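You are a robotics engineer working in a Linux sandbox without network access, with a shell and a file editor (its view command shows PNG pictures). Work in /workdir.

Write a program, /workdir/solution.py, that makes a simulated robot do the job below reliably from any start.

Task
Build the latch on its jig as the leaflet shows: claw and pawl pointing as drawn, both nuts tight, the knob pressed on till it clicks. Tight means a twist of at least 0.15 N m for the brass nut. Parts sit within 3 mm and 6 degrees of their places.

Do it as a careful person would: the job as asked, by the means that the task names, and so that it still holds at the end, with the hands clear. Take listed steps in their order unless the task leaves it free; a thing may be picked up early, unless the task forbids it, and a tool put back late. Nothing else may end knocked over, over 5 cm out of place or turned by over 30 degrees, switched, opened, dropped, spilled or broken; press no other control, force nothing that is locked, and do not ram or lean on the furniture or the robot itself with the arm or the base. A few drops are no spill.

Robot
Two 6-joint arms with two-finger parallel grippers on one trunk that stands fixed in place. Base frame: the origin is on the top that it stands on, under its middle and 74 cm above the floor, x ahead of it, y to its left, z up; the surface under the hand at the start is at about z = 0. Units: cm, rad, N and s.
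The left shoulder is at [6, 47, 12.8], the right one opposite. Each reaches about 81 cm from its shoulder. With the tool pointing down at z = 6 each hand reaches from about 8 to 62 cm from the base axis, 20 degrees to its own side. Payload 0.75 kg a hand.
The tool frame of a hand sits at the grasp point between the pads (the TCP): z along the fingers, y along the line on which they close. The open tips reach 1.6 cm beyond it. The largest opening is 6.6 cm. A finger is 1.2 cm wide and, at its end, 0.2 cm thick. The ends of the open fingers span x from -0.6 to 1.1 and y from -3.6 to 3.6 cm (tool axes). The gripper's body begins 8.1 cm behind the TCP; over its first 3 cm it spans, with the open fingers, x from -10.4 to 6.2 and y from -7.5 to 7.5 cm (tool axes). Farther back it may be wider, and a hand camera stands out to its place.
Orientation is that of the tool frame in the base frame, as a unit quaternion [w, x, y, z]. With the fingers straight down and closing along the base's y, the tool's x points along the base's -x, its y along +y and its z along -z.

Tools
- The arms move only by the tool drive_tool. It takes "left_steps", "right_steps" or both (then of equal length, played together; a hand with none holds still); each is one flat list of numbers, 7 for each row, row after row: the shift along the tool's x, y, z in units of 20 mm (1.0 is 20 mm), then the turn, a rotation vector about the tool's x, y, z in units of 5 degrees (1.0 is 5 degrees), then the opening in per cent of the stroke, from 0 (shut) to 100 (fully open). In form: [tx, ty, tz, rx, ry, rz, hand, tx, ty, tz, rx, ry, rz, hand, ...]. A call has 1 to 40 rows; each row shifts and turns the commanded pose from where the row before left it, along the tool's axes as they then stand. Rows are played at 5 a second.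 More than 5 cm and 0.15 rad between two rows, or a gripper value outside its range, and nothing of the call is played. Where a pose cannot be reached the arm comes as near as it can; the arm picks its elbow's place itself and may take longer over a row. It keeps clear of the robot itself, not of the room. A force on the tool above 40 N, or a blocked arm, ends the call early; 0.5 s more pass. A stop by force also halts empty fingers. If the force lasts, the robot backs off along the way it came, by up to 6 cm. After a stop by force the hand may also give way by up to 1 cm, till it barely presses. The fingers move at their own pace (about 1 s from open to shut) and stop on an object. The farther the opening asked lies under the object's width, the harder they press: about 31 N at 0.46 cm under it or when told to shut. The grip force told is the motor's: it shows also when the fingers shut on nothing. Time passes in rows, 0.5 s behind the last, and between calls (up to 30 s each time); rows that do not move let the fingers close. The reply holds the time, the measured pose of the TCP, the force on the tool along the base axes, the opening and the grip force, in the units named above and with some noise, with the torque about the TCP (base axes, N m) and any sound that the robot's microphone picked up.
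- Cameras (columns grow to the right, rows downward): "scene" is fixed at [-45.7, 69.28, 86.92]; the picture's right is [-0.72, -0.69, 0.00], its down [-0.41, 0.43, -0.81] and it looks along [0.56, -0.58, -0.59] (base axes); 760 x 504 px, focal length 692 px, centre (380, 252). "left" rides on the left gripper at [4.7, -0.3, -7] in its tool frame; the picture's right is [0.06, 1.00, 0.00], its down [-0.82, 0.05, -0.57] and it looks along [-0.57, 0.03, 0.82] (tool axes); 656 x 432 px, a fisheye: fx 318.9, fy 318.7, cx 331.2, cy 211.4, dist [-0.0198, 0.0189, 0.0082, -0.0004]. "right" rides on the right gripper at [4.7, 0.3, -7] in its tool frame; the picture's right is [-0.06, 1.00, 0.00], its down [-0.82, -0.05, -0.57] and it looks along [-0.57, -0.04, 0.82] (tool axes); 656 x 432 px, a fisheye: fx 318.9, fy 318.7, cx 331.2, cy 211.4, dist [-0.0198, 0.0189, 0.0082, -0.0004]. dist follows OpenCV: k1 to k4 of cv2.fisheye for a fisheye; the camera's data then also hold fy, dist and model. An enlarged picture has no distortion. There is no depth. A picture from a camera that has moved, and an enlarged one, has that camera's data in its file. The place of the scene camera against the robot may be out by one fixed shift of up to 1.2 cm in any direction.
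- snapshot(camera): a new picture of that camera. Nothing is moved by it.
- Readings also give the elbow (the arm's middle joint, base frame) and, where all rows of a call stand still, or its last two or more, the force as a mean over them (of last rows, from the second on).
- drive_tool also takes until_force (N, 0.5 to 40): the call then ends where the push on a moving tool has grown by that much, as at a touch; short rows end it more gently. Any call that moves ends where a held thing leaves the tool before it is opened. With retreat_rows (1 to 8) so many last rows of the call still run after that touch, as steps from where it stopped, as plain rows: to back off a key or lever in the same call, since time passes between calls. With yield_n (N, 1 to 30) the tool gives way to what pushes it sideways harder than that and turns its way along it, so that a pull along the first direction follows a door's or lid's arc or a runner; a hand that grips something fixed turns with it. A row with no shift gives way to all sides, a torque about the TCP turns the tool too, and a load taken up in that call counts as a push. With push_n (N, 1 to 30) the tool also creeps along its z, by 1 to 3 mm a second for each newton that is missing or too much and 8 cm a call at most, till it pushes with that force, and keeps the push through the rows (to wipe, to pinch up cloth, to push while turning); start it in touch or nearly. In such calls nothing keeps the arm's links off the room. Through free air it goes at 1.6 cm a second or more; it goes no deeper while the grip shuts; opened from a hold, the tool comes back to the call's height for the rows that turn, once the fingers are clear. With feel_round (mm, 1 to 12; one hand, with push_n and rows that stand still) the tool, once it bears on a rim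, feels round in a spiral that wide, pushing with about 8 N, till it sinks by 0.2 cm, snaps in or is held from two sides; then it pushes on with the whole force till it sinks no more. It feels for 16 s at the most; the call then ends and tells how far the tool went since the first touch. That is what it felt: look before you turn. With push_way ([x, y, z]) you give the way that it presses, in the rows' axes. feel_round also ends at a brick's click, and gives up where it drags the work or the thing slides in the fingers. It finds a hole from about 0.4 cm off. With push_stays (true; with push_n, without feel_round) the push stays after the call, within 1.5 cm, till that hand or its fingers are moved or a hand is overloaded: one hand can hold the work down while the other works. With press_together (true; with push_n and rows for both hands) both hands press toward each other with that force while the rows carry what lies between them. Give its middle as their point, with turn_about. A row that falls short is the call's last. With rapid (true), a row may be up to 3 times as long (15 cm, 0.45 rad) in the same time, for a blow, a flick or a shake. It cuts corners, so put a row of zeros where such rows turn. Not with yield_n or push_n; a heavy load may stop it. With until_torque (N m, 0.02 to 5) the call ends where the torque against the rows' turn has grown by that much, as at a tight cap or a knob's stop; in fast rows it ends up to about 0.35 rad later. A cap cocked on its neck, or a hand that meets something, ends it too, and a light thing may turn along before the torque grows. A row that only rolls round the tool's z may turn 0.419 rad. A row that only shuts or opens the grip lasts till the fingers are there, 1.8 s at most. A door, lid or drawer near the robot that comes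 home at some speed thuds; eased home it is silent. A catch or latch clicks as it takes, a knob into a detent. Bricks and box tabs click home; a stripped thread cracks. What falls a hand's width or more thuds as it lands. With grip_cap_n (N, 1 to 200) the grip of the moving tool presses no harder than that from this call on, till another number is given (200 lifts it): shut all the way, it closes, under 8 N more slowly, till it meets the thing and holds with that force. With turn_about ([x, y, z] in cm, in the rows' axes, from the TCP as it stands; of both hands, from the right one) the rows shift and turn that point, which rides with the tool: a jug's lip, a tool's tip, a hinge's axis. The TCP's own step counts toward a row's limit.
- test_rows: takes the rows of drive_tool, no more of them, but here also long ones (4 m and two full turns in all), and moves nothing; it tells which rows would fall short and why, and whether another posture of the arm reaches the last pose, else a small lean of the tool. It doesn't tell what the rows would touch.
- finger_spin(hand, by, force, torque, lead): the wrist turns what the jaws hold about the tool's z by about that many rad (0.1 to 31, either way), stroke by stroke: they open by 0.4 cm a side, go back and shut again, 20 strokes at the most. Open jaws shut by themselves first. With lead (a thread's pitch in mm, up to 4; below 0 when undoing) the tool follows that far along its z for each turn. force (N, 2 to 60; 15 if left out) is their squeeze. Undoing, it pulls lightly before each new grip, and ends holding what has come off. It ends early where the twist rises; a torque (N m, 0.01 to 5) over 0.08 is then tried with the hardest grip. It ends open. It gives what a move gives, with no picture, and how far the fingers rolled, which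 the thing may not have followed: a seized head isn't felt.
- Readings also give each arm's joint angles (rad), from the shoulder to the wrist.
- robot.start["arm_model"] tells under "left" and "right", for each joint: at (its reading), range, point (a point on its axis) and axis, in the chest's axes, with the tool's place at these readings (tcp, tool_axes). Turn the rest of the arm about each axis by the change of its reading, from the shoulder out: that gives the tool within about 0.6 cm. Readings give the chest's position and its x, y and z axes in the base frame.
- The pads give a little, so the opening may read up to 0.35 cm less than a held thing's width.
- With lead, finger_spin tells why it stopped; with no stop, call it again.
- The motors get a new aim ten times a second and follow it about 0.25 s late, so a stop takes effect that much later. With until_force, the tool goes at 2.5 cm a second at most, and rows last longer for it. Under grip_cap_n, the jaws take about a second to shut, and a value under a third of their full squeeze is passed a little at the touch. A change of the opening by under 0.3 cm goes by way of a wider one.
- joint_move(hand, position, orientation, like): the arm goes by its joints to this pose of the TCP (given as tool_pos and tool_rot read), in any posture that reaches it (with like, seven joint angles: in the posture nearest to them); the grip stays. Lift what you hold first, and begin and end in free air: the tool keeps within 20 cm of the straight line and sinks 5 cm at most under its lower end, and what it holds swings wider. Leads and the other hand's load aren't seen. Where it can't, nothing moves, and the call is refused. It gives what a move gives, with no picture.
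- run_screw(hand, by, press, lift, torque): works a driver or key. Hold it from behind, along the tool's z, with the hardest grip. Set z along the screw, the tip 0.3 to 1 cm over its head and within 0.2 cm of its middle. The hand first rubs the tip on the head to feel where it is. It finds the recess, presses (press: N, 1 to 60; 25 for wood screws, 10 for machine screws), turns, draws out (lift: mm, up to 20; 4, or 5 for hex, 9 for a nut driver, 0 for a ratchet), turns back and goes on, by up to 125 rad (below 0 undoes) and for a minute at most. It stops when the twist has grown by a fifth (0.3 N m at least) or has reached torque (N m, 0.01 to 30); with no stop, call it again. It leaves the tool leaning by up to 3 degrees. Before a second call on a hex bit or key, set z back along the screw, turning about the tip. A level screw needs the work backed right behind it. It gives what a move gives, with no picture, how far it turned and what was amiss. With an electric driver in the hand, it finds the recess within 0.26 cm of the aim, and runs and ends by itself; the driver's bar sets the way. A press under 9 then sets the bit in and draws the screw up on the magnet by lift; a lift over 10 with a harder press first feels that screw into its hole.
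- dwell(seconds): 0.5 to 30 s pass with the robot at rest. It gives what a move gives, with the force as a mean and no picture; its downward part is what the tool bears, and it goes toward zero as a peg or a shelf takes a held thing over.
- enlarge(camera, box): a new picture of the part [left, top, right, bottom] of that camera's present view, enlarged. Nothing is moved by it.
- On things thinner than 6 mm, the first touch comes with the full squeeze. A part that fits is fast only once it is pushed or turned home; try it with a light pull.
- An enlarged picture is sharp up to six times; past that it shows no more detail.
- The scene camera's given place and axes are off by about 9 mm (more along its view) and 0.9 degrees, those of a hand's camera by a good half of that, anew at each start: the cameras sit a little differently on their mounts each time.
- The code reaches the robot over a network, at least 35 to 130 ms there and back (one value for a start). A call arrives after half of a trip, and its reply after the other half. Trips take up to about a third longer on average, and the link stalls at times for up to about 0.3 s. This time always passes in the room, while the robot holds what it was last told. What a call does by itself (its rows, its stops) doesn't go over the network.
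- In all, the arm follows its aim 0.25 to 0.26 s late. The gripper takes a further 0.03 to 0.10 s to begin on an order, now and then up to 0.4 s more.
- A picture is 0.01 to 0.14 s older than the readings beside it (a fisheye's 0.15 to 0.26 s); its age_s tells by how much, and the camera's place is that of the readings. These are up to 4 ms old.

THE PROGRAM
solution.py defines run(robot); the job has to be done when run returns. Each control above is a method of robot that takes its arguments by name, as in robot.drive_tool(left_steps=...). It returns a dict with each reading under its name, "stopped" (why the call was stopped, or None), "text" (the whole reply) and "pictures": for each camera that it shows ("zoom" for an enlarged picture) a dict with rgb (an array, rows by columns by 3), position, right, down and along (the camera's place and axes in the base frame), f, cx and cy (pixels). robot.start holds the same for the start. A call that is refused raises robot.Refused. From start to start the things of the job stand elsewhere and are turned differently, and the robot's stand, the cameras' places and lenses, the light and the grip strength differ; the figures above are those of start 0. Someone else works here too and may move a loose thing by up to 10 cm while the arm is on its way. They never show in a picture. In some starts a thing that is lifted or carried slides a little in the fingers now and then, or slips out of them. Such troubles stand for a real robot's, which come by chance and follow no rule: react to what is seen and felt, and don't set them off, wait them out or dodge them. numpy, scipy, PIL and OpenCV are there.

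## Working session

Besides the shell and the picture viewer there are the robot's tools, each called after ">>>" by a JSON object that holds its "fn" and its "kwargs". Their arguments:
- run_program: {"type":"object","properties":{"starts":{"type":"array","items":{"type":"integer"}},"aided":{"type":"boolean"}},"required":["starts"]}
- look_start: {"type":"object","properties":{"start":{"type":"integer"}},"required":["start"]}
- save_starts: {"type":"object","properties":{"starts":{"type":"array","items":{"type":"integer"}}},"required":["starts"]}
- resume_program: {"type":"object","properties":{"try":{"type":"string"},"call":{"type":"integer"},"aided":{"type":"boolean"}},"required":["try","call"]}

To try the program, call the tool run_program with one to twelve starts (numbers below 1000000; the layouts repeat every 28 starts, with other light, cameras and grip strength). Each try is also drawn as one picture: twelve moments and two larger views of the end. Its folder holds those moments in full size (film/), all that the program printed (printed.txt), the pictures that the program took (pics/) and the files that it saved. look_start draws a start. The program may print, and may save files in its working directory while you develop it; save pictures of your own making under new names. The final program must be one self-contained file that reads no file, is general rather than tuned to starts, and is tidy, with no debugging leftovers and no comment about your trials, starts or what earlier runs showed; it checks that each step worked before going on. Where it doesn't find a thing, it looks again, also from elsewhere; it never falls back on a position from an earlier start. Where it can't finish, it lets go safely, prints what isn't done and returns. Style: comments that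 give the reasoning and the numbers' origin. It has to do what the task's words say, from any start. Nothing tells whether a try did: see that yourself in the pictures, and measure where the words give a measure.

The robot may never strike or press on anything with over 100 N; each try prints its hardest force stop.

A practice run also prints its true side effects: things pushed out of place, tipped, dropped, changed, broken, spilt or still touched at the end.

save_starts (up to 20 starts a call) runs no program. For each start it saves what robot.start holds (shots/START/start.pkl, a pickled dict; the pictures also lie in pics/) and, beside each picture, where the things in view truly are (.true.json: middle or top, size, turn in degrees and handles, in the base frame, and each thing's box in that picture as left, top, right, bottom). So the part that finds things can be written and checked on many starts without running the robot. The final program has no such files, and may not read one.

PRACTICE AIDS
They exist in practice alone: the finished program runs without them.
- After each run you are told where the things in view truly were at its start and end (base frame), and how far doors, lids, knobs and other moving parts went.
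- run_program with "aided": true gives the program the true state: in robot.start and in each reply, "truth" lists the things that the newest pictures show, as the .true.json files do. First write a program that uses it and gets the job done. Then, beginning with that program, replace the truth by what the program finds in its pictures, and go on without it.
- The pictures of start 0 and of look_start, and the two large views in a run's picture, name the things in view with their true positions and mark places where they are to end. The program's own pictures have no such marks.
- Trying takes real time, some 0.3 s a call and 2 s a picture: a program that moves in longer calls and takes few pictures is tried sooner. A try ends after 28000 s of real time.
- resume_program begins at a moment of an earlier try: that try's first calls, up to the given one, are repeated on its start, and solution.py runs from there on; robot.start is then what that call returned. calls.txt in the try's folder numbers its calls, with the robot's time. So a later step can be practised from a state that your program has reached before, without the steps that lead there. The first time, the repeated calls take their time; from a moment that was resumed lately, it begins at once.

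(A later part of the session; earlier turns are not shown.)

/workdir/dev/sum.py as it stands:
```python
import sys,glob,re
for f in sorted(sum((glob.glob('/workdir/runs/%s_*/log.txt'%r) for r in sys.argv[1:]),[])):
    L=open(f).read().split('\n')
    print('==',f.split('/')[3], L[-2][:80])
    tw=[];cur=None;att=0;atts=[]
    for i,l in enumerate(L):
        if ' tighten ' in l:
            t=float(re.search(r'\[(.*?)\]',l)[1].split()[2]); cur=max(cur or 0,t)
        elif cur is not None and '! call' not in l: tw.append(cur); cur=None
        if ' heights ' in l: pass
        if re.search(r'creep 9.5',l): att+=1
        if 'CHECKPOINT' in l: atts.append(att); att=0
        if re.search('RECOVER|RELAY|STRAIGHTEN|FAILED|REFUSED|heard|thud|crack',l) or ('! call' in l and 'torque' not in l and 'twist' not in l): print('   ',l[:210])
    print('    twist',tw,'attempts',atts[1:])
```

>>> {"fn": "run_program", "kwargs": {"starts": [284,285,286,287,288,289,290,291,292,293,294,295], "aided": true}}

```text
start 284: the program ran to its end; ended at 1087 s after 679 calls; force stops 0; side effects: none; picture: runs/048_start284/film.png
truly, at the start (base frame, cm): latch bracket middle [35.3, 29.9, 2.3], turned 170.0 degrees; pivot bolt middle [35.7, -13.7, 1.8], turned -112.0 degrees; pivot bolt middle [36.8, 14.4, 1.8], turned 59.0 degrees; forked claw middle [47.7, -32.6, 0.4], turned 172.0 degrees; latch pawl middle [36.1, -41.4, 1.0], turned 138.0 degrees; cover strap middle [32.3, -30.8, 1.4], turned -67.0 degrees; brass nut middle [10.1, 9.7, 0.8], turned -78.0 degrees; brass nut middle [45.3, -17.6, 0.8], turned 67.0 degrees; release knob middle [43.5, 8.7, 1.3], turned 101.0 degrees; bracket rest middle [32.5, 30.1, 0.6], turned -108.0 degrees; strap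 rest middle [32.3, -30.8, 0.6], turned -67.0 degrees; leaflet middle [62.4, -2.0, 13.3], turned -90.0 degrees
truly, at the end (base frame, cm): latch bracket middle [38.4, -1.9, 4.1], turned -89.0 degrees; pivot bolt middle [38.3, -5.7, 4.0], turned 145.0 degrees; pivot bolt middle [37.6, 1.1, 4.0], turned 146.0 degrees; forked claw middle [36.6, -5.6, 3.7], turned -89.0 degrees; latch pawl middle [38.9, 0.1, 4.3], turned -89.0 degrees; cover strap middle [38.0, -2.3, 4.3], turned 96.0 degrees; brass nut middle [37.6, 1.1, 5.3], turned -76.0 degrees; brass nut middle [38.3, -5.7, 5.3], turned -47.0 degrees; release knob middle [40.4, 3.0, 5.4], turned 166.0 degrees; bracket rest middle [32.5, 30.1, 0.6], turned -108.0 degrees; strap rest middle [32.2, -30.9, 0.6], turned -67.0 degrees

start 285: the program ran to its end; ended at 888 s after 604 calls; force stops 0; side effects: none; picture: runs/048_start285/film.png
truly, at the start (base frame, cm): latch bracket middle [28.5, 0.5, 1.6], turned -33.0 degrees; pivot bolt middle [20.5, 22.7, 1.8], turned 49.0 degrees; pivot bolt middle [39.0, 20.2, 1.8], turned -95.0 degrees; forked claw middle [23.4, -19.5, 0.4], turned -131.0 degrees; latch pawl middle [34.9, -30.4, 1.0], turned 42.0 degrees; cover strap middle [44.8, -18.9, 1.4], turned -113.0 degrees; brass nut middle [41.1, 15.2, 0.8], turned -69.0 degrees; brass nut middle [42.0, -8.7, 0.8], turned -142.0 degrees; release knob middle [26.7, 21.9, 1.3], turned -32.0 degrees; bracket rest middle [38.0, 30.0, 0.6], turned -90.0 degrees; strap rest middle [44.8, -18.9, 0.6], turned -113.0 degrees; leaflet middle [61.5, 4.3, 13.3], turned -93.0 degrees
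truly, at the end (base frame, cm): latch bracket middle [38.5, 3.1, 4.1], turned -90.0 degrees; pivot bolt middle [37.6, 6.1, 4.0], turned -34.0 degrees; pivot bolt middle [38.3, -0.7, 4.0], turned -35.0 degrees; forked claw middle [36.6, -0.5, 3.7], turned -91.0 degrees; latch pawl middle [38.9, 5.1, 4.3], turned -91.0 degrees; cover strap middle [37.9, 2.7, 4.3], turned 95.0 degrees; brass nut middle [37.6, 6.1, 5.3], turned -31.0 degrees; brass nut middle [38.3, -0.7, 5.3], turned -164.0 degrees; release knob middle [40.5, 7.9, 5.4], turned 117.0 degrees; bracket rest middle [38.0, 30.0, 0.6], turned -90.0 degrees; strap rest middle [44.8, -19.0, 0.6], turned -113.0 degrees

start 286: the program ran to its end; ended at 1062 s after 852 calls; force stops 0; side effects: none; picture: runs/048_start286/film.png
truly, at the start (base frame, cm): latch bracket middle [19.9, 9.2, 1.8], turned -116.0 degrees; pivot bolt middle [10.2, -4.2, 1.8], turned -18.0 degrees; pivot bolt middle [32.2, -6.8, 1.8], turned -62.0 degrees; forked claw middle [20.0, -49.7, 0.4], turned -22.0 degrees; latch pawl middle [24.3, -21.1, 1.0], turned -175.0 degrees; cover strap middle [22.9, -37.7, 1.4], turned -92.0 degrees; brass nut middle [5.4, -17.5, 0.8], turned 114.0 degrees; brass nut middle [30.9, -0.4, 0.8], turned 172.0 degrees; release knob middle [8.4, -13.2, 1.3], turned 112.0 degrees; strap rest middle [22.9, -37.7, 0.6], turned -92.0 degrees; leaflet middle [47.4, -7.0, 13.3], turned -90.0 degrees
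truly, at the end (base frame, cm): latch bracket middle [23.5, -6.9, 4.1], turned -90.0 degrees; pivot bolt middle [22.6, -3.9, 4.0], turned -34.0 degrees; forked claw middle [21.6, -10.5, 3.7], turned -90.0 degrees; latch pawl middle [23.9, -4.9, 4.3], turned -90.0 degrees; cover strap middle [22.9, -7.3, 4.3], turned 96.0 degrees; brass nut middle [22.6, -3.9, 5.3], turned 49.0 degrees; brass nut middle [23.3, -10.7, 5.3], turned 75.0 degrees; release knob middle [25.4, -2.1, 5.4], turned 7.0 degrees; strap rest middle [22.9, -37.7, 0.6], turned -92.0 degrees; bracket rest middle [16.5, 15.2, 0.6], turned -60.0 degrees; leaflet middle [47.4, -7.0, 13.3], turned -90.0 degrees

start 287: the program ran to its end; ended at 1026 s after 697 calls; force stops 0; side effects: none; picture: runs/048_start287/film.png
truly, at the start (base frame, cm): latch bracket middle [21.3, 10.9, 1.1], turned -50.0 degrees; pivot bolt middle [34.8, 3.8, 1.8], turned 23.0 degrees; pivot bolt middle [46.3, -10.5, 1.8], turned -155.0 degrees; forked claw middle [28.8, -29.4, 0.4], turned -172.0 degrees; latch pawl middle [44.5, -44.4, 1.0], turned -70.0 degrees; cover strap middle [40.3, -22.4, 1.4], turned -99.0 degrees; brass nut middle [42.1, 4.8, 0.8], turned -164.0 degrees; brass nut middle [19.3, -16.5, 0.8], turned 171.0 degrees; release knob middle [45.9, -22.3, 1.3], turned -175.0 degrees; bracket rest middle [30.9, 17.8, 0.6], turned -91.0 degrees; strap rest middle [40.3, -22.4, 0.6], turned -99.0 degrees; leaflet middle [61.1, -7.4, 13.3], turned -86.0 degrees
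truly, at the end (base frame, cm): latch bracket middle [38.5, -6.9, 4.1], turned -90.0 degrees; pivot bolt middle [37.6, -3.9, 4.0], turned -34.0 degrees; forked claw middle [36.6, -10.5, 3.7], turned -90.0 degrees; latch pawl middle [38.8, -5.0, 4.3], turned -93.0 degrees; cover strap middle [37.9, -7.3, 4.3], turned 96.0 degrees; brass nut middle [38.3, -10.7, 5.3], turned -89.0 degrees; brass nut middle [37.6, -3.9, 5.3], turned 76.0 degrees; release knob middle [40.5, -2.3, 5.4], turned -144.0 degrees; strap rest middle [40.2, -22.5, 0.6], turned -99.0 degrees; bracket rest middle [30.9, 17.8, 0.6], turned -91.0 degrees

start 288: the program ran to its end; ended at 944 s after 603 calls; force stops 0; side effects: none; picture: runs/048_start288/film.png
truly, at the start (base frame, cm): latch bracket middle [22.9, 27.6, 1.6], turned -105.0 degrees; pivot bolt middle [29.9, 12.2, 1.8], turned -69.0 degrees; pivot bolt middle [20.7, 1.8, 1.8], turned 160.0 degrees; forked claw middle [25.9, -20.2, 0.4], turned 89.0 degrees; latch pawl middle [38.6, -44.7, 1.0], turned 130.0 degrees; cover strap middle [40.8, -26.5, 1.4], turned -125.0 degrees; brass nut middle [25.0, -37.7, 0.8], turned -98.0 degrees; brass nut middle [24.3, -29.2, 0.8], turned 20.0 degrees; release knob middle [37.1, 5.8, 1.3], turned -100.0 degrees; leaflet middle [53.1, 3.7, 13.3], turned -93.0 degrees; strap rest middle [40.8, -26.5, 0.6], turned -125.0 degrees; bracket rest middle [32.3, 27.6, 0.6], turned -54.0 degrees
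truly, at the end (base frame, cm): latch bracket middle [33.4, -6.9, 4.1], turned -89.0 degrees; pivot bolt middle [33.3, -10.7, 4.0], turned -35.0 degrees; pivot bolt middle [32.6, -3.9, 4.0], turned 86.0 degrees; forked claw middle [31.6, -10.5, 3.7], turned -91.0 degrees; latch pawl middle [33.9, -4.9, 4.3], turned -88.0 degrees; cover strap middle [32.9, -7.3, 4.3], turned 96.0 degrees; brass nut middle [33.3, -10.7, 5.3], turned 112.0 degrees; brass nut middle [32.6, -3.9, 5.3], turned -40.0 degrees; release knob middle [35.3, -2.0, 5.4], turned -100.0 degrees; bracket rest middle [32.3, 27.6, 0.6], turned -54.0 degrees; strap rest middle [40.8, -26.5, 0.6], turned -125.0 degrees

start 289: the program ran to its end; ended at 1015 s after 835 calls; force stops 0; side effects: none; picture: runs/048_start289/film.png
truly, at the start (base frame, cm): latch bracket middle [18.9, 23.2, 2.3], turned -91.0 degrees; pivot bolt middle [29.7, 20.2, 1.8], turned -67.0 degrees; pivot bolt middle [9.8, 4.8, 1.8], turned -102.0 degrees; forked claw middle [37.3, 11.2, 0.4], turned 45.0 degrees; latch pawl middle [15.5, -11.5, 1.0], turned 173.0 degrees; cover strap middle [29.7, -15.4, 1.4], turned -99.0 degrees; brass nut middle [17.6, 7.2, 0.8], turned -131.0 degrees; brass nut middle [15.8, -27.1, 0.8], turned -159.0 degrees; release knob middle [13.7, -1.3, 1.3], turned 115.0 degrees; leaflet middle [52.5, 4.7, 13.3], turned -90.0 degrees; strap rest middle [29.7, -15.4, 0.6], turned -99.0 degrees; bracket rest middle [14.7, 24.2, 0.6], turned -65.0 degrees
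truly, at the end (base frame, cm): latch bracket middle [28.4, 3.0, 4.1], turned -90.0 degrees; pivot bolt middle [27.6, 6.1, 4.0], turned -154.0 degrees; forked claw middle [26.6, -0.6, 3.7], turned -90.0 degrees; latch pawl middle [28.9, 5.2, 4.3], turned -89.0 degrees; cover strap middle [27.9, 2.7, 4.3], turned -84.0 degrees; brass nut middle [27.6, 6.1, 5.3], turned 123.0 degrees; brass nut middle [28.3, -0.7, 5.3], turned -140.0 degrees; release knob middle [30.4, 8.0, 5.4], turned 144.0 degrees; bracket rest middle [14.6, 24.3, 0.6], turned -65.0 degrees; strap rest middle [29.7, -15.5, 0.6], turned -99.0 degrees

start 290: the program ran to its end; ended at 912 s after 613 calls; force stops 0; side effects: none; picture: runs/048_start290/film.png
truly, at the start (base frame, cm): latch bracket middle [26.9, 12.3, 2.0], turned 149.0 degrees; pivot bolt middle [11.4, -0.9, 1.8], turned -14.0 degrees; pivot bolt middle [41.4, -0.7, 1.8], turned -99.0 degrees; forked claw middle [20.2, -2.2, 0.4], turned 99.0 degrees; latch pawl middle [32.4, -22.2, 1.0], turned 22.0 degrees; cover strap middle [39.5, -36.6, 1.4], turned -72.0 degrees; brass nut middle [23.9, -17.7, 0.8], turned -100.0 degrees; brass nut middle [18.7, -12.3, 0.8], turned -25.0 degrees; release knob middle [26.3, -31.5, 1.3], turned 131.0 degrees; bracket rest middle [23.4, 17.7, 0.6], turned -99.0 degrees; strap rest middle [39.5, -36.6, 0.6], turned -72.0 degrees; leaflet middle [54.9, -15.3, 13.3], turned -87.0 degrees
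truly, at the end (base frame, cm): latch bracket middle [33.4, -6.9, 4.1], turned -89.0 degrees; pivot bolt middle [32.6, -3.9, 4.0], turned -155.0 degrees; pivot bolt middle [33.3, -10.7, 4.0], turned 85.0 degrees; forked claw middle [31.5, -10.5, 3.7], turned -91.0 degrees; latch pawl middle [33.9, -4.9, 4.3], turned -90.0 degrees; cover strap middle [33.0, -7.3, 4.3], turned 96.0 degrees; brass nut middle [33.3, -10.7, 5.3], turned -116.0 degrees; brass nut middle [32.6, -3.9, 5.3], turned -128.0 degrees; release knob middle [35.4, -2.1, 5.4], turned -65.0 degrees; strap rest middle [39.4, -36.7, 0.6], turned -72.0 degrees; bracket rest middle [23.4, 17.8, 0.6], turned -99.0 degrees; leaflet middle [54.9, -15.3, 13.3], turned -87.0 degrees

start 291: the program ran to its end; ended at 1144 s after 722 calls; force stops 0; side effects: none; picture: runs/048_start291/film.png
truly, at the start (base frame, cm): latch bracket middle [22.0, 23.6, 1.6], turned -26.0 degrees; pivot bolt middle [12.7, -10.2, 1.8], turned -31.0 degrees; pivot bolt middle [39.1, 10.2, 1.8], turned -111.0 degrees; forked claw middle [44.4, -47.2, 0.4], turned 150.0 degrees; latch pawl middle [23.5, -45.6, 1.0], turned -6.0 degrees; cover strap middle [44.7, -34.8, 1.4], turned -112.0 degrees; brass nut middle [18.3, -1.5, 0.8], turned 64.0 degrees; brass nut middle [19.8, -11.1, 0.8], turned 97.0 degrees; release knob middle [31.6, -29.9, 1.3], turned -91.0 degrees; leaflet middle [56.2, -3.1, 13.3], turned -91.0 degrees; strap rest middle [44.7, -34.8, 0.6], turned -112.0 degrees; bracket rest middle [29.6, 26.1, 0.6], turned -66.0 degrees
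truly, at the end (base frame, cm): latch bracket middle [33.4, -6.9, 4.1], turned -89.0 degrees; pivot bolt middle [32.6, -3.9, 4.0], turned 25.0 degrees; pivot bolt middle [33.3, -10.7, 4.0], turned -154.0 degrees; forked claw middle [31.6, -10.5, 3.7], turned -90.0 degrees; latch pawl middle [33.9, -5.0, 4.3], turned -92.0 degrees; cover strap middle [32.9, -7.3, 4.3], turned -84.0 degrees; brass nut middle [33.3, -10.7, 5.3], turned -16.0 degrees; brass nut middle [32.6, -3.9, 5.3], turned 145.0 degrees; release knob middle [35.4, -2.2, 5.4], turned 130.0 degrees; strap rest middle [44.7, -34.8, 0.6], turned -112.0 degrees; bracket rest middle [29.6, 26.1, 0.6], turned -66.0 degrees

start 292: the program ran to its end; ended at 941 s after 655 calls; force stops 0; side effects: none; picture: runs/048_start292/film.png
truly, at the start (base frame, cm): latch bracket middle [30.4, 14.6, 1.1], turned -170.0 degrees; pivot bolt middle [24.2, -35.0, 1.8], turned -175.0 degrees; pivot bolt middle [21.9, -20.5, 1.8], turned 95.0 degrees; forked claw middle [12.3, -30.0, 0.4], turned 16.0 degrees; latch pawl middle [25.2, -53.5, 1.0], turned 161.0 degrees; cover strap middle [31.9, -28.5, 1.4], turned -115.0 degrees; brass nut middle [36.3, 4.7, 0.8], turned 56.0 degrees; brass nut middle [12.8, -13.4, 0.8], turned -171.0 degrees; release knob middle [18.5, -26.5, 1.3], turned -65.0 degrees; strap rest middle [31.9, -28.5, 0.6], turned -115.0 degrees; leaflet middle [57.4, -16.5, 13.3], turned -91.0 degrees
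truly, at the end (base frame, cm): latch bracket middle [33.4, -11.9, 4.1], turned -90.0 degrees; pivot bolt middle [32.6, -8.9, 4.0], turned -34.0 degrees; pivot bolt middle [33.3, -15.7, 4.0], turned 85.0 degrees; forked claw middle [31.5, -15.5, 3.7], turned -90.0 degrees; latch pawl middle [33.9, -9.9, 4.3], turned -89.0 degrees; cover strap middle [33.0, -12.3, 4.3], turned -84.0 degrees; brass nut middle [33.3, -15.7, 5.3], turned -117.0 degrees; brass nut middle [32.6, -8.9, 5.3], turned 142.0 degrees; release knob middle [35.4, -7.0, 5.4], turned -171.0 degrees; strap rest middle [31.9, -28.6, 0.6], turned -115.0 degrees; leaflet middle [57.4, -16.5, 13.3], turned -91.0 degrees; bracket rest middle [21.8, 9.9, 0.6], turned -89.0 degrees

start 293: the program ran to its end; ended at 992 s after 661 calls; force stops 0; side effects: none; picture: runs/048_start293/film.png
truly, at the start (base frame, cm): latch bracket middle [38.3, 36.1, 2.3], turned 141.0 degrees; pivot bolt middle [26.9, 10.8, 1.8], turned -156.0 degrees; pivot bolt middle [26.3, 4.9, 1.8], turned 58.0 degrees; forked claw middle [39.5, -27.4, 0.4], turned -78.0 degrees; latch pawl middle [25.7, -2.1, 1.0], turned -158.0 degrees; cover strap middle [30.7, -20.0, 1.4], turned -64.0 degrees; brass nut middle [16.9, -34.0, 0.8], turned 75.0 degrees; brass nut middle [41.0, 15.4, 0.8], turned -15.0 degrees; release knob middle [30.5, 19.6, 1.3], turned 177.0 degrees; strap rest middle [30.7, -20.0, 0.6], turned -64.0 degrees; bracket rest middle [35.8, 34.1, 0.6], turned -87.0 degrees; leaflet middle [61.0, 7.4, 13.3], turned -90.0 degrees
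truly, at the end (base frame, cm): latch bracket middle [38.5, 3.1, 4.1], turned -90.0 degrees; pivot bolt middle [37.6, 6.1, 4.0], turned -154.0 degrees; pivot bolt middle [38.3, -0.7, 4.0], turned 25.0 degrees; forked claw middle [36.6, -0.5, 3.7], turned -91.0 degrees; latch pawl middle [38.9, 5.1, 4.3], turned -90.0 degrees; cover strap middle [37.9, 2.7, 4.3], turned 96.0 degrees; brass nut middle [38.3, -0.7, 5.3], turned 106.0 degrees; brass nut middle [37.6, 6.1, 5.3], turned -105.0 degrees; release knob middle [40.4, 7.9, 5.4], turned -16.0 degrees; bracket rest middle [35.7, 34.2, 0.6], turned -87.0 degrees; strap rest middle [30.7, -20.0, 0.6], turned -64.0 degrees

start 294: the program ran to its end; ended at 1084 s after 689 calls; force stops 0; side effects: none; picture: runs/048_start294/film.png
truly, at the start (base frame, cm): latch bracket middle [18.7, 7.9, 1.5], turned -147.0 degrees; pivot bolt middle [41.6, 8.1, 1.8], turned 70.0 degrees; pivot bolt middle [30.0, 17.5, 1.8], turned -167.0 degrees; forked claw middle [20.4, 3.2, 0.4], turned 73.0 degrees; latch pawl middle [19.7, -32.2, 1.0], turned 141.0 degrees; cover strap middle [32.0, -12.4, 1.4], turned -70.0 degrees; brass nut middle [39.6, -14.7, 0.8], turned -90.0 degrees; brass nut middle [41.9, -35.3, 0.8], turned 131.0 degrees; release knob middle [7.3, -4.9, 1.3], turned -95.0 degrees; strap rest middle [32.0, -12.4, 0.6], turned -70.0 degrees; leaflet middle [57.4, 3.0, 13.3], turned -90.0 degrees; bracket rest middle [33.0, 30.0, 0.6], turned -90.0 degrees
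truly, at the end (base frame, cm): latch bracket middle [33.5, 3.0, 4.1], turned -91.0 degrees; pivot bolt middle [33.3, -0.7, 4.0], turned 27.0 degrees; pivot bolt middle [32.6, 6.1, 4.0], turned 26.0 degrees; forked claw middle [31.6, -0.5, 3.7], turned -91.0 degrees; latch pawl middle [33.9, 5.1, 4.3], turned -90.0 degrees; cover strap middle [32.9, 2.7, 4.3], turned 96.0 degrees; brass nut middle [32.6, 6.1, 5.3], turned 92.0 degrees; brass nut middle [33.3, -0.7, 5.3], turned 30.0 degrees; release knob middle [35.4, 7.9, 5.4], turned -80.0 degrees; bracket rest middle [33.0, 30.0, 0.6], turned -90.0 degrees; strap rest middle [32.0, -12.5, 0.6], turned -70.0 degrees

start 295: the program ran to its end; ended at 934 s after 612 calls; force stops 0; side effects: none; picture: runs/048_start295/film.png
truly, at the start (base frame, cm): latch bracket middle [42.3, 28.3, 2.3], turned -102.0 degrees; pivot bolt middle [34.3, -19.7, 1.8], turned -55.0 degrees; pivot bolt middle [25.6, -10.1, 1.8], turned 158.0 degrees; forked claw middle [16.0, 0.3, 0.4], turned -75.0 degrees; latch pawl middle [24.0, -16.9, 1.0], turned -173.0 degrees; cover strap middle [32.1, -30.9, 1.4], turned -57.0 degrees; brass nut middle [4.9, 11.4, 0.8], turned 12.0 degrees; brass nut middle [10.2, -26.5, 0.8], turned -33.0 degrees; release knob middle [18.2, -26.9, 1.3], turned -164.0 degrees; strap rest middle [32.1, -30.9, 0.6], turned -57.0 degrees; bracket rest middle [44.1, 24.6, 0.6], turned -113.0 degrees; leaflet middle [55.1, -8.0, 13.3], turned -89.0 degrees
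truly, at the end (base frame, cm): latch bracket middle [33.4, -2.0, 4.1], turned -90.0 degrees; pivot bolt middle [32.6, 1.1, 4.0], turned 86.0 degrees; pivot bolt middle [33.3, -5.7, 4.0], turned -35.0 degrees; forked claw middle [31.6, -5.6, 3.7], turned -90.0 degrees; latch pawl middle [33.9, 0.1, 4.3], turned -90.0 degrees; cover strap middle [32.9, -2.3, 4.3], turned 96.0 degrees; brass nut middle [32.6, 1.1, 5.3], turned -86.0 degrees; brass nut middle [33.3, -5.7, 5.3], turned -136.0 degrees; release knob middle [35.4, 2.9, 5.4], turned 76.0 degrees; strap rest middle [32.0, -31.0, 0.6], turned -56.0 degrees; bracket rest middle [44.1, 24.6, 0.6], turned -112.0 degrees; leaflet middle [55.1, -8.0, 13.3], turned -89.0 degrees
```

```bash
cd /workdir && cp old/final_043.py solution.py && python3 dev/sum.py 048 | cut -c1-250; for s in 289 290; do cat runs/048_start$s/nuts.txt; done
```

```text
== 048_start284  1087 END wall 1729 cpu 146
      500   ! call 278 drive_tool stopped in row 10 (right hand): the held thing left the tool; the commanded pose is now the measured one | right joints allow a turn about the tool's z of: [1.047, -5.061] / stoppe
      500 RECOVER Missing('the strap is lost from sight')
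     1073   ! call 659 drive_tool None | left joints allow a turn about the tool's z of: [0.524, -5.411] / heard: snap
    twist [0.4, 0.29] attempts [4, 1, 3, 2, 1, 2, 2, 1, 4]
== 048_start285   888 END wall 1505 cpu 88
      874   ! call 565 drive_tool None | left joints allow a turn about the tool's z of: [0.349, -5.585] / heard: snap
    twist [0.28, 0.36] attempts [3, 1, 1, 1, 2, 1, 1, 1, 5]
== 048_start286  1062 END wall 1837 cpu 127
      171   ! call 139 drive_tool stopped in row 10 (right hand): the held thing left the tool; the commanded pose is now the measured one | right joints allow a turn about the tool's z of: [1.571, -4.363] / stoppe
      171 RECOVER Missing('the bolt is lost from sight')
      192 RELAY right bolt right 4.00 0.11 [118.53 -60.92  10.75] 101.70 101.00
      231 RELAY right bolt right 3.61 1.78 [131.76 -78.06   1.71] 101.68 11.00
      488 RELAY claw right 1.35 0.11 [143.36  61.24   0.  ] 0.00 0.00
      812   ! call 665 drive_tool None | right hand out of reach, approached as far as the arm can: row 1 (row 1: the arm can't take that pose from this posture; short by 0.0 cm and 0.052 rad) / right joints allow 
     1047   ! call 817 drive_tool None | right joints allow a turn about the tool's z of: [5.236, -0.698] / heard: snap
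    twist [0.36, 0.38] attempts [3, 1, 3, 1, 1, 1, 1, 1, 1]
== 048_start287  1026 END wall 1725 cpu 107
      115 RECOVER Missing('the bolt is lost from sight')
      245 RELAY bracket left 1.52 0.00 [175.26  46.55   0.  ] 0.41 0.00
      698 RELAY right nut left 0.74 0.11 [205.   0.   0.] 0.01 0.00
     1010   ! call 661 drive_tool None | right joints allow a turn about the tool's z of: [5.585, -0.349] / heard: snap
    twist [0.37, 0.33] attempts [3, 1, 1, 1, 1, 1, 2, 1, 4]
== 048_start288   944 END wall 1679 cpu 136
      929   ! call 571 drive_tool None | left joints allow a turn about the tool's z of: [5.585, -0.349] / heard: snap
    twist [0.36, 0.39] attempts [1, 2, 2, 1, 1, 1, 2, 2, 2]
== 048_start289  1015 END wall 1685 cpu 114
      406 RELAY claw left 1.58 0.11 [193.36 -63.76   0.  ] 0.01 0.00
     1000   ! call 815 drive_tool None | left joints allow a turn about the tool's z of: [4.189, -1.745] / heard: snap
    twist [0.45, 0.31] attempts [1, 7, 1, 1, 1, 1, 1, 1, 2]
== 048_start290   912 END wall 1528 cpu 113
      896   ! call 591 drive_tool None | right joints allow a turn about the tool's z of: [5.236, -0.698] / heard: snap
    twist [0.35, 0.38] attempts [4, 3, 1, 2, 1, 2, 3, 1, 1]
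== 048_start291  1144 END wall 1849 cpu 161
      213 RELAY bracket left 1.11 0.00 [124.21 150.91   0.  ] 8.62 0.00
      340   ! call 243 drive_tool None | right hand out of reach, approached as far as the arm can: row 1 (row 1: the arm would meet the robot's body; short by 0.4 cm and 0.0 rad) / right joints allow a turn about 
      340 RECOVER Trouble('the right arm fell short')
      783 STRAIGHTEN pawl -3.60
      789 RECOVER Trouble('the pawl needs another grip')
     1063 RECOVER Missing('the knob is lost from sight')
     1127   ! call 693 drive_tool None | right joints allow a turn about the tool's z of: [1.92, -4.014] / heard: snap
    twist [0.41, 0.48, 0.36] attempts [1, 2, 1, 1, 1, 1, 1, 1, 1]
== 048_start292   940 END wall 1424 cpu 94
      646 RELAY right nut left 0.63 0.00 [205.   0.   0.] 0.01 0.00
      657 RECOVER Missing('the nut is lost from sight')
      679 RELAY right nut left 0.63 0.00 [205.   0.   0.] 0.04 0.00
      928   ! call 636 drive_tool None | right joints allow a turn about the tool's z of: [2.269, -3.665] / heard: snap
    twist [0.41, 0.4] attempts [4, 3, 1, 1, 1, 1, 1, 1, 1]
== 048_start293   992 END wall 1714 cpu 109
      276 RECOVER Trouble('the bracket does not sit right')
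      975   ! call 623 drive_tool None | left joints allow a turn about the tool's z of: [0.524, -5.411] / heard: snap
    twist [0.33, 0.32] attempts [3, 1, 5, 1, 1, 1, 1, 1, 4]
== 048_start294  1084 END wall 1804 cpu 111
      592 RELAY left nut right 0.63 0.00 [205.   0.   0.] 0.01 0.00
     1069   ! call 656 drive_tool None | left joints allow a turn about the tool's z of: [4.014, -1.92] / heard: snap
    twist [0.41, 0.33] attempts [5, 2, 1, 1, 2, 2, 1, 1, 1]
== 048_start295   934 END wall 1581 cpu 89
      917   ! call 584 drive_tool None | right joints allow a turn about the tool's z of: [5.585, -0.349] / heard: snap
    twist [0.3, 0.35] attempts [2, 3, 1, 4, 1, 1, 1, 1, 1]
 542 FITTED strap                   strap z4.3 -84 | claw z3.7 -90 | bracket z4.1 -89 | pawl z4.3 -88 | bolt z4.0 -150 | bolt z4.0 30
 637 run-down stop                  nut z5.3 124 | strap z4.3 -84 | claw z3.7 -90 | bracket z4.1 -89 | pawl z4.3 -89 | bolt z4.0 -154 | bolt z4.0 30
 646 tighten 0.17                   nut z5.3 123 | strap z4.3 -85 | claw z3.7 -91 | bracket z4.1 -90 | pawl z4.3 -90 | bolt z4.0 -155 | bolt z4.0 30
 647 tighten 0.35                   nut z5.3 122 | strap z4.3 -85 | claw z3.7 -91 | bracket z4.1 -90 | pawl z4.3 -90 | bolt z4.0 -155 | bolt z4.0 30
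 648 tighten 0.45                   nut z5.3 122 | strap z4.3 -85 | claw z3.7 -91 | bracket z4.1 -90 | pawl z4.3 -90 | bolt z4.0 -155 | bolt z4.0 30
 651 FITTED left nut                nut z5.3 122 | strap z4.3 -85 | claw z3.7 -91 | bracket z4.1 -90 | pawl z4.3 -90 | bolt z4.0 -155 | bolt z4.0 30
 757 run-down stop                  nut z5.3 123 | nut z5.3 -136 | strap z4.3 -84 | claw z3.7 -90 | bracket z4.1 -90 | pawl z4.3 -89 | bolt z4.0 -154 | bolt z4.0 27
 766 tighten 0.21                   nut z5.3 123 | nut z5.3 -137 | strap z4.3 -84 | claw z3.7 -90 | bracket z4.1 -90 | pawl z4.3 -89 | bolt z4.0 -154 | bolt z4.0 27
 767 tighten 0.31                   nut z5.3 123 | nut z5.3 -139 | strap z4.3 -85 | claw z3.7 -90 | bracket z4.1 -90 | pawl z4.3 -89 | bolt z4.0 -154 | bolt z4.0 27
 768 tighten 0.25                   nut z5.3 123 | nut z5.3 -141 | strap z4.3 -85 | claw z3.7 -90 | bracket z4.1 -90 | pawl z4.3 -89 | bolt z4.0 -154 | bolt z4.0 27
 771 FITTED right nut               nut z5.3 123 | nut z5.3 -141 | strap z4.3 -84 | claw z3.7 -90 | bracket z4.1 -90 | pawl z4.3 -89 | bolt z4.0 -154 | bolt z4.0 27
 820 FITTED knob                    nut z5.3 123 | nut z5.3 -140 | strap z4.3 -84 | claw z3.7 -90 | bracket z4.1 -90 | pawl z4.3 -89 | bolt z4.0 -154
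 307 FITTED strap                   strap z4.3 96 | claw z3.7 -90 | bracket z4.1 -89 | pawl z4.3 -89 | bolt z4.0 -150 | bolt z4.0 90
 424 run-down stop                  nut z5.3 -124 | strap z4.3 98 | claw z3.8 -90 | bracket z4.1 -88 | pawl z4.3 -88 | bolt z4.0 -154 | bolt z4.0 90
 433 tighten 0.12                   nut z5.3 -126 | strap z4.3 96 | claw z3.7 -91 | bracket z4.1 -89 | pawl z4.3 -90 | bolt z4.0 -155 | bolt z4.0 90
 434 tighten 0.35                   nut z5.3 -127 | strap z4.3 96 | claw z3.7 -92 | bracket z4.1 -90 | pawl z4.3 -90 | bolt z4.0 -155 | bolt z4.0 90
 435 tighten 0.34                   nut z5.3 -128 | strap z4.3 96 | claw z3.7 -92 | bracket z4.1 -90 | pawl z4.3 -90 | bolt z4.0 -155 | bolt z4.0 90
 438 FITTED left nut                nut z5.3 -128 | strap z4.3 96 | claw z3.7 -92 | bracket z4.1 -90 | pawl z4.3 -90 | bolt z4.0 -155 | bolt z4.0 90
 531 run-down stop                  nut z5.3 -128 | nut z5.3 -107 | strap z4.3 96 | claw z3.7 -91 | bracket z4.1 -89 | pawl z4.3 -90 | bolt z4.0 -155 | bolt z4.0 85
 540 tighten 0.24                   nut z5.3 -128 | nut z5.3 -107 | strap z4.3 96 | claw z3.7 -91 | bracket z4.1 -89 | pawl z4.3 -90 | bolt z4.0 -155 | bolt z4.0 85
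 541 tighten 0.29                   nut z5.3 -128 | nut z5.3 -109 | strap z4.3 96 | claw z3.7 -91 | bracket z4.1 -89 | pawl z4.3 -90 | bolt z4.0 -155 | bolt z4.0 85
 542 tighten 0.34                   nut z5.3 -128 | nut z5.3 -112 | strap z4.3 96 | claw z3.7 -91 | bracket z4.1 -89 | pawl z4.3 -90 | bolt z4.0 -155 | bolt z4.0 85
 543 tighten 0.37                   nut z5.3 -128 | nut z5.3 -114 | strap z4.3 96 | claw z3.7 -91 | bracket z4.1 -89 | pawl z4.3 -90 | bolt z4.0 -155 | bolt z4.0 85
 544 tighten 0.38                   nut z5.3 -128 | nut z5.3 -116 | strap z4.3 96 | claw z3.7 -91 | bracket z4.1 -89 | pawl z4.3 -90 | bolt z4.0 -155 | bolt z4.0 85
 547 FITTED right nut               nut z5.3 -128 | nut z5.3 -116 | strap z4.3 96 | claw z3.7 -91 | bracket z4.1 -89 | pawl z4.3 -90 | bolt z4.0 -155 | bolt z4.0 85
 596 FITTED knob                    nut z5.3 -128 | nut z5.3 -116 | strap z4.3 96 | claw z3.7 -91 | bracket z4.1 -89 | pawl z4.3 -90 | bolt z4.0 -155 | bolt z4.0 85
```

```bash
cd /workdir && for s in 289 290; do tail -1 runs/045_start$s/calls.txt; done; awk 'NR>=396{d=$2-p; printf "%s:%s%.1f ", $1, substr($4,1,1), d} {p=$2}' runs/045_start289/calls.txt; echo; echo; awk 'NR>=398{d=$2-p; printf "%s:%s%.1f ", $1, substr($4,1,1), d} {p=$2}' runs/045_start290/calls.txt
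```

```text
594 1039.7 s drive_tool
582 1022.5 s drive_tool
396:e0.1 397:d5.9 398:d1.6 399:e0.1 400:d11.7 401:t0.1 402:t0.1 403:t1.0 404:t0.1 405:t0.2 406:t0.1 407:t1.1 408:t0.1 409:d6.3 410:d1.2 411:e0.1 412:d2.3 413:d1.2 414:e0.1 415:d1.6 416:d1.2 417:d1.0 418:d1.2 419:d1.7 420:d2.8 421:e0.1 422:d3.9 423:e0.1 424:d3.1 425:d1.0 426:e0.1 427:d2.5 428:d1.0 429:d1.0 430:d1.0 431:d1.0 432:d1.0 433:d1.2 434:d1.3 435:e0.1 436:d2.2 437:d1.0 438:d1.1 439:e0.1 440:d1.6 441:d1.0 442:d1.1 443:d1.2 444:d1.0 445:d1.2 446:e0.2 447:d2.0 448:d1.0 449:d1.0 450:e0.1 451:d1.2 452:d1.0 453:d1.0 454:d1.2 455:d1.1 456:d1.2 457:d1.0 458:e0.1 459:d4.8 460:d1.0 461:d2.8 462:d1.2 463:d1.0 464:d1.0 465:d1.4 466:d3.4 467:d1.8 468:d1.0 469:d3.5 470:d1.2 471:d1.0 472:d1.0 473:d1.4 474:d3.4 475:d1.8 476:d1.0 477:d3.5 478:d1.2 479:d1.0 480:d1.0 481:d1.4 482:d3.4 483:d1.8 484:d1.0 485:d3.5 486:d1.2 487:d1.0 488:d1.1 489:d1.4 490:d3.4 491:d1.4 492:d1.0 493:d3.4 494:d1.2 495:d1.0 496:d1.0 497:d1.6 498:d3.4 499:d1.8 500:d1.1 501:d3.4 502:d1.2 503:d1.0 504:d1.0 505:d1.4 506:d3.4 507:d1.4 508:d1.0 509:d3.4 510:d1.2 511:d1.1 512:d1.0 513:d1.4 514:d3.4 515:d1.8 516:d1.1 517:d3.4 518:d1.2 519:d1.0 520:d1.0 521:d1.4 522:d1.8 523:j0.9 524:d2.2 525:d1.2 526:d0.8 527:d1.2 528:d1.1 529:d1.0 530:d1.0 531:d0.8 532:d1.2 533:d1.0 534:d1.0 535:d1.4 536:d1.4 537:d1.4 538:d1.4 539:d1.4 540:d1.5 541:d1.4 542:j0.8 543:d1.8 544:e0.1 545:d6.4 546:d6.3 547:e0.1 548:t5.2 549:t1.5 550:t0.2 551:d4.8 552:d3.3 553:e0.1 554:d2.6 555:d1.3 556:e0.1 557:d1.8 558:d1.2 559:d1.0 560:d1.2 561:d1.4 562:d2.7 563:e0.1 564:d8.1 565:e0.1 566:d1.8 567:d1.2 568:e0.1 569:d1.1 570:d1.0 571:d1.0 572:d1.0 573:d1.2 574:d1.1 575:d1.0 576:e0.1 577:d1.8 578:d1.0 579:d1.0 580:d1.2 581:d1.0 582:d1.3 583:d1.3 584:d1.4 585:e0.1 586:d1.8 587:d1.2 588:d1.0 589:d1.5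 590:d1.8 591:e0.1 592:d3.5 593:d6.3 594:d1.2 

398:e0.0 399:d5.3 400:d1.5 401:e0.1 402:d6.7 403:d4.2 404:e0.1 405:d2.2 406:d1.2 407:e0.0 408:d1.6 409:d1.1 410:d1.2 411:d1.3 412:d1.4 413:d2.6 414:e0.0 415:d5.9 416:e0.0 417:d2.4 418:d1.0 419:e0.0 420:d1.7 421:d1.0 422:d0.9 423:d1.0 424:d1.1 425:d1.0 426:d0.9 427:e0.1 428:d1.9 429:d0.9 430:d1.0 431:d1.1 432:d1.2 433:d1.1 434:d1.0 435:e0.0 436:d1.9 437:d1.0 438:d1.7 439:d1.2 440:d0.9 441:d1.0 442:d1.3 443:d3.4 444:d1.4 445:d0.9 446:d3.5 447:d1.1 448:d1.0 449:d0.9 450:d1.4 451:d3.3 452:d1.4 453:d0.9 454:d3.4 455:d1.2 456:d0.9 457:d1.0 458:d1.3 459:d3.8 460:d1.3 461:d1.0 462:d3.3 463:d1.2 464:d0.9 465:d1.0 466:d1.5 467:d3.9 468:d1.3 469:d1.0 470:d3.3 471:d1.2 472:d0.9 473:d1.0 474:d1.3 475:d3.4 476:d1.4 477:d0.9 478:d3.3 479:d1.2 480:d0.9 481:d1.0 482:d1.3 483:d3.4 484:d1.4 485:d0.9 486:d3.5 487:d1.1 488:d1.0 489:d0.9 490:d1.4 491:d3.3 492:d1.4 493:d0.9 494:d3.4 495:d1.1 496:d1.0 497:d0.9 498:d1.4 499:d1.6 500:j0.8 501:d1.3 502:d1.0 503:d0.7 504:d1.2 505:d0.9 506:d1.1 507:d1.4 508:d1.3 509:d1.4 510:d1.3 511:d1.4 512:d1.3 513:d1.4 514:d1.3 515:d1.4 516:d1.4 517:d1.3 518:d1.8 519:e0.0 520:d3.5 521:d1.5 522:e0.1 523:t5.1 524:t0.0 525:t0.2 526:t0.0 527:t2.1 528:t0.0 529:t0.2 530:t0.0 531:d6.4 532:d5.1 533:e0.0 534:d2.2 535:d1.3 536:e0.0 537:d1.4 538:d1.2 539:d1.1 540:d1.4 541:d1.4 542:d2.5 543:e0.0 544:d10.5 545:e0.0 546:d3.3 547:d0.9 548:e0.1 549:d2.7 550:d1.0 551:d0.9 552:d1.0 553:d1.1 554:d1.0 555:d1.0 556:e0.0 557:d2.8 558:d0.9 559:d1.0 560:d0.9 561:d1.2 562:d0.9 563:d1.0 564:e0.0 565:d2.4 566:d0.9 567:d1.0 568:d1.1 569:d1.2 570:d1.2 571:d1.1 572:d1.4 573:e0.0 574:d4.3 575:d1.1 576:d1.0 577:d1.3 578:d1.8 579:e0.0 580:d2.9 581:d1.2 582:d6.9 
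```

```bash
cd /workdir && cat > dev/nutsum.py <<'E'
import glob,re,sys
for f in sorted(glob.glob('runs/%s_start*/nuts.txt'%sys.argv[1])):
    print(f.split('/')[1])
    line=''
    for l in open(f):
        tag=l[5:35].strip(); items=[x.split() for x in l[36:].split('|')]
        nuts=[int(x[2]) for x in items if x and x[0]=='nut']; bolts=[int(x[2]) for x in items if x and x[0]=='bolt']
        if tag=='FITTED strap': continue
        if tag.startswith('tighten'): line+=' %s>%s'%(tag[8:],nuts[-1] if nuts else '?')
        elif tag.startswith('run'): line+=' STOP n%s b%s'%(nuts,bolts)
        else: print('   ',line,tag,'n',nuts,'b',bolts); line=''
E
python3 dev/nutsum.py 048
cat > solution.py <<'E'
def run(robot):
    for cam in ('scene', 'left', 'right'):
        print(cam, [(t['name'], t['centre'], t['yaw']) for t in robot.snapshot(camera=cam).get('truth', []) if 'bolt' in t['name'] or 'nut' in t['name']])
E
```

```text
048_start284
     STOP n[-68] b[146, 150] 0.18>-69 0.30>-71 0.34>-73 0.35>-75 0.40>-77 FITTED left nut n [-77] b [145, 150]
     STOP n[-76, -45] b[146, 146] 0.29>-45 0.27>-47 FITTED right nut n [-76, -47] b [146, 145]
     FITTED knob n [-76, -47] b [146, 145]
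048_start285
     STOP n[-13] b[-34, -30] 0.01>-13 -0.04>-13 0.07>-13 0.14>-15 0.14>-17 0.16>-20 0.22>-22 0.20>-25 0.22>-27 0.28>-30 0.26>-32 FITTED left nut n [-32] b [-35, -30]
     STOP n[-31, -141] b[-34, -34] 0.05>-141 0.03>-141 -0.03>-141 -0.01>-141 0.14>-141 0.14>-143 0.17>-145 0.17>-148 0.20>-150 0.26>-153 0.26>-155 0.29>-158 0.31>-160 0.36>-162 0.36>-164 FITTED right nut n [-31, -164] b [-34, -35]
     FITTED knob n [-31, -164] b [-34, -35]
048_start286
     STOP n[56] b[-34, 90] 0.24>55 0.26>54 0.23>54 0.20>54 0.18>53 0.11>53 0.01>54 -0.00>54 0.01>54 0.08>54 0.17>54 0.20>54 0.27>53 0.33>52 0.35>50 0.36>49 0.32>48 FITTED left nut n [49] b [-34]
     STOP n[49, 75] b[-34, 86] 0.09>75 0.17>75 0.33>75 0.38>75 FITTED right nut n [49, 75] b [-34, 85]
     FITTED knob n [49, 75] b [-34]
048_start287
     STOP n[83] b[-34, -150] 0.18>82 0.23>81 0.28>79 0.37>77 0.37>75 FITTED left nut n [75] b [-35, -150]
     STOP n[76, -62] b[-34, -154] 0.02>-62 0.01>-62 0.06>-62 0.05>-62 0.10>-65 0.13>-67 0.14>-70 0.17>-72 0.20>-74 0.18>-77 0.20>-79 0.25>-81 0.27>-84 0.32>-86 0.33>-88 0.33>-89 0.30>-89 FITTED right nut n [76, -89] b [-34, -155]
     FITTED knob n [76, -89] b [-34, -155]
048_start288
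     STOP n[-17] b[86, -30] 0.04>-17 0.00>-17 -0.03>-17 0.03>-17 0.18>-18 0.18>-21 0.16>-23 0.16>-26 0.23>-28 0.25>-30 0.28>-33 0.31>-35 0.33>-37 0.36>-40 0.35>-41 FITTED left nut n [-41] b [85, -30]
     STOP n[-40, 117] b[86, -34] 0.19>117 0.31>116 0.36>114 0.39>112 FITTED right nut n [-40, 112] b [86, -35]
     FITTED knob n [-40, 112] b [86, -35]
048_start289
     STOP n[124] b[-154, 30] 0.17>123 0.35>122 0.45>122 FITTED left nut n [122] b [-155, 30]
     STOP n[123, -136] b[-154, 27] 0.21>-137 0.31>-139 0.25>-141 FITTED right nut n [123, -141] b [-154, 27]
     FITTED knob n [123, -140] b [-154]
048_start290
     STOP n[-124] b[-154, 90] 0.12>-126 0.35>-127 0.34>-128 FITTED left nut n [-128] b [-155, 90]
     STOP n[-128, -107] b[-155, 85] 0.24>-107 0.29>-109 0.34>-112 0.37>-114 0.38>-116 FITTED right nut n [-128, -116] b [-155, 85]
     FITTED knob n [-128, -116] b [-155, 85]
048_start291
     STOP n[160] b[25, -150] 0.25>159 0.25>157 0.33>154 0.41>151 FITTED left nut n [151] b [25, -150]
     STOP n[147] b[26, -150] 0.04>147 0.14>146 0.30>145 0.34>144 0.48>143 FITTED left nut n [144] b [25, -150]
     STOP n[145, -10] b[26, -154] 0.23>-10 0.28>-11 0.36>-13 0.35>-16 FITTED right nut n [145, -16] b [25, -154]
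     FITTED knob n [145, -16] b [25, -154]
048_start292
     STOP n[144] b[-34, 90] 0.26>143 0.41>141 FITTED left nut n [141] b [-35, 90]
     STOP n[142, -113] b[-34, 85] 0.17>-113 0.29>-114 0.36>-115 0.40>-117 FITTED right nut n [142, -117] b [-34, 85]
     FITTED knob n [142, -117] b [-34, 85]
048_start293
     STOP n[-104] b[-154, 30] 0.14>-105 0.23>-106 0.32>-106 0.33>-106 0.28>-107 FITTED left nut n [-106] b [-155, 30]
     STOP n[-106, 134] b[-155, 26] -0.01>134 -0.03>134 0.05>135 0.08>133 0.11>131 0.12>129 0.12>126 0.19>124 0.16>122 0.19>119 0.20>117 0.24>114 0.26>112 0.27>110 0.28>108 0.32>106 0.25>106 FITTED right nut n [-106, 106] b [-154, 25]
     FITTED knob n [-105, 106] b [-154, 25]
048_start294
     STOP n[102] b[26, 30] 0.17>101 0.24>99 0.23>97 0.29>94 0.33>92 0.41>91 FITTED left nut n [91] b [25, 30]
     STOP n[92, 53] b[26, 28] 0.05>53 0.02>53 0.06>53 0.14>52 0.09>50 0.14>47 0.17>45 0.20>42 0.22>40 0.21>37 0.23>35 0.33>33 0.29>30 FITTED right nut n [92, 30] b [26, 27]
     FITTED knob n [92, 30] b [26, 27]
048_start295
     STOP n[-76] b[86, -30] 0.10>-76 0.04>-76 0.00>-76 -0.02>-76 -0.04>-76 0.11>-76 0.13>-77 0.19>-79 0.24>-82 0.30>-84 0.27>-87 FITTED left nut n [-86] b [86, -30]
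     STOP n[-86, -134] b[86, -35] 0.35>-135 0.35>-136 0.29>-136 FITTED right nut n [-86, -136] b [86, -35]
     FITTED knob n [-86, -136] b [86, -35]
```

>>> {"fn": "resume_program", "kwargs": {"try": "045_start289", "call": 594, "aided": true}}

```text
start 289: the program ran to its end; ended at 1035 s after 3 calls; force stops 0; side effects: none; picture: runs/049_start289/film.png
truly, at the start (base frame, cm): latch bracket middle [18.9, 23.2, 2.3], turned -91.0 degrees; pivot bolt middle [29.7, 20.2, 1.8], turned -67.0 degrees; pivot bolt middle [9.8, 4.8, 1.8], turned -102.0 degrees; forked claw middle [37.3, 11.2, 0.4], turned 45.0 degrees; latch pawl middle [15.5, -11.5, 1.0], turned 173.0 degrees; cover strap middle [29.7, -15.4, 1.4], turned -99.0 degrees; brass nut middle [17.6, 7.2, 0.8], turned -131.0 degrees; brass nut middle [15.8, -27.1, 0.8], turned -159.0 degrees; release knob middle [13.7, -1.3, 1.3], turned 115.0 degrees; leaflet middle [52.5, 4.7, 13.3], turned -90.0 degrees; strap rest middle [29.7, -15.4, 0.6], turned -99.0 degrees; bracket rest middle [14.7, 24.2, 0.6], turned -65.0 degrees
truly, at the end (base frame, cm): latch bracket middle [28.5, 3.1, 4.1], turned -91.0 degrees; forked claw middle [26.6, -0.5, 3.7], turned -90.0 degrees; latch pawl middle [28.9, 5.1, 4.3], turned -91.0 degrees; cover strap middle [27.9, 2.7, 4.3], turned -84.0 degrees; brass nut middle [27.6, 6.1, 5.3], turned 127.0 degrees; brass nut middle [28.3, -0.7, 5.3], turned 163.0 degrees; release knob middle [30.4, 7.9, 5.4], turned -36.0 degrees; bracket rest middle [14.7, 24.2, 0.6], turned -65.0 degrees; strap rest middle [29.7, -15.5, 0.6], turned -100.0 degrees
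scene [('pivot bolt', [27.6, 6.1, 4.0], -154.0), ('pivot bolt', [28.3, -0.7, 4.0], 27.0), ('brass nut', [27.6, 6.1, 5.3], 127.0), ('brass nut', [28.3, -0.7, 5.3], 163.0)]
left [('brass nut', [27.6, 6.1, 5.3], 127.0), ('brass nut', [28.3, -0.7, 5.3], 163.0)]
right [('brass nut', [27.6, 6.1, 5.3], 127.0), ('brass nut', [28.3, -0.7, 5.3], 163.0)]
```

```bash
cd /workdir && cp old/final_043.py solution.py && md5sum solution.py
```

```text
7491c17b928d258c6d64c612b60913dc  solution.py
```

```bash
cd /workdir && cat > dev/hyst.py <<'E'
import numpy as np
from scipy.spatial.transform import Rotation
def run(robot):
    r = robot.start
    side = min(('left', 'right'), key=lambda s: r[s + '_tool_pos'][2])
    out = open('log.txt', 'w')
    def twist(r):
        w, x, y, z = r[side + '_tool_rot']
        return -np.array(r[side + '_torque']) @ Rotation.from_quat([x, y, z, w]).as_matrix()[:, 2]
    aim = 0
    def go(d, grip=0):
        nonlocal aim
        aim += d
        r = robot.drive_tool(**{side + '_steps': [0, 0, 0, 0, 0, np.degrees(d) / 5, grip] + [0, 0, 0, 0, 0, 0, grip] * 2})
        rs = [r] + [robot.drive_tool(**{side + '_steps': [0, 0, 0, 0, 0, 0, grip] * 2}) for _ in range(5)]
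        t = [twist(x) for x in rs]
        print('aim %.3f q6 %.4f twist %.3f sd %.3f' % (aim, np.mean([x[side + '_joint angles'][6] for x in rs]), np.mean(t), np.std(t, ddof=1)), np.round(t, 2), file=out, flush=True)
        return rs[-1]
    robot.drive_tool(**{side + '_steps': [0] * 21})
    for cycle in range(2):
        for _ in range(8): r = go(0.02)
        for _ in range(8): go(-0.004)
        for _ in range(4): go(-0.015)
        print(file=out)
    print(r['text'], file=out)
    robot.drive_tool(**{side + '_steps': [0, 0, 0, 0, 0, 0, 46] * 4})
    for d in (0.05, 0.05, 0.05, -0.05, -0.05, -0.05): go(d, 46)
    print([round(twist(robot.dwell(seconds=3)), 3) for _ in range(8)], file=out)
    robot.drive_tool(**{side + '_steps': [0, 0, -0.5, 0, 0, 0, 46] * 4})
E
cp dev/hyst.py solution.py
```

```text
(no output)
```

>>> {"fn": "resume_program", "kwargs": {"try": "045_start289", "call": 388, "aided": true}}

```text
start 289: the program ran to its end; ended at 1035 s after 287 calls; force stops 0; side effects: none; picture: runs/050_start289/film.png
truly, at the start (base frame, cm): latch bracket middle [18.9, 23.2, 2.3], turned -91.0 degrees; pivot bolt middle [29.7, 20.2, 1.8], turned -67.0 degrees; pivot bolt middle [9.8, 4.8, 1.8], turned -102.0 degrees; forked claw middle [37.3, 11.2, 0.4], turned 45.0 degrees; latch pawl middle [15.5, -11.5, 1.0], turned 173.0 degrees; cover strap middle [29.7, -15.4, 1.4], turned -99.0 degrees; brass nut middle [17.6, 7.2, 0.8], turned -131.0 degrees; brass nut middle [15.8, -27.1, 0.8], turned -159.0 degrees; release knob middle [13.7, -1.3, 1.3], turned 115.0 degrees; leaflet middle [52.5, 4.7, 13.3], turned -90.0 degrees; strap rest middle [29.7, -15.4, 0.6], turned -99.0 degrees; bracket rest middle [14.7, 24.2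, 0.6], turned -65.0 degrees
truly, at the end (base frame, cm): latch bracket middle [28.5, 3.1, 4.1], turned -91.0 degrees; pivot bolt middle [27.6, 6.1, 4.0], turned -154.0 degrees; pivot bolt middle [28.3, -0.7, 4.0], turned 30.0 degrees; forked claw middle [26.6, -0.5, 3.7], turned -90.0 degrees; latch pawl middle [28.9, 5.1, 4.3], turned -91.0 degrees; cover strap middle [27.9, 2.7, 4.3], turned -84.0 degrees; brass nut middle [27.6, 6.1, 5.3], turned 124.0 degrees; brass nut middle [15.8, -27.1, 0.8], turned -159.0 degrees; release knob middle [13.7, -1.3, 1.3], turned 115.0 degrees; leaflet middle [52.5, 4.7, 13.3], turned -90.0 degrees; bracket rest middle [14.7, 24.2, 0.6], turned -65.0 degrees; strap rest middle [29.7, -15.5, 0.6], turned -100.0 degrees
```

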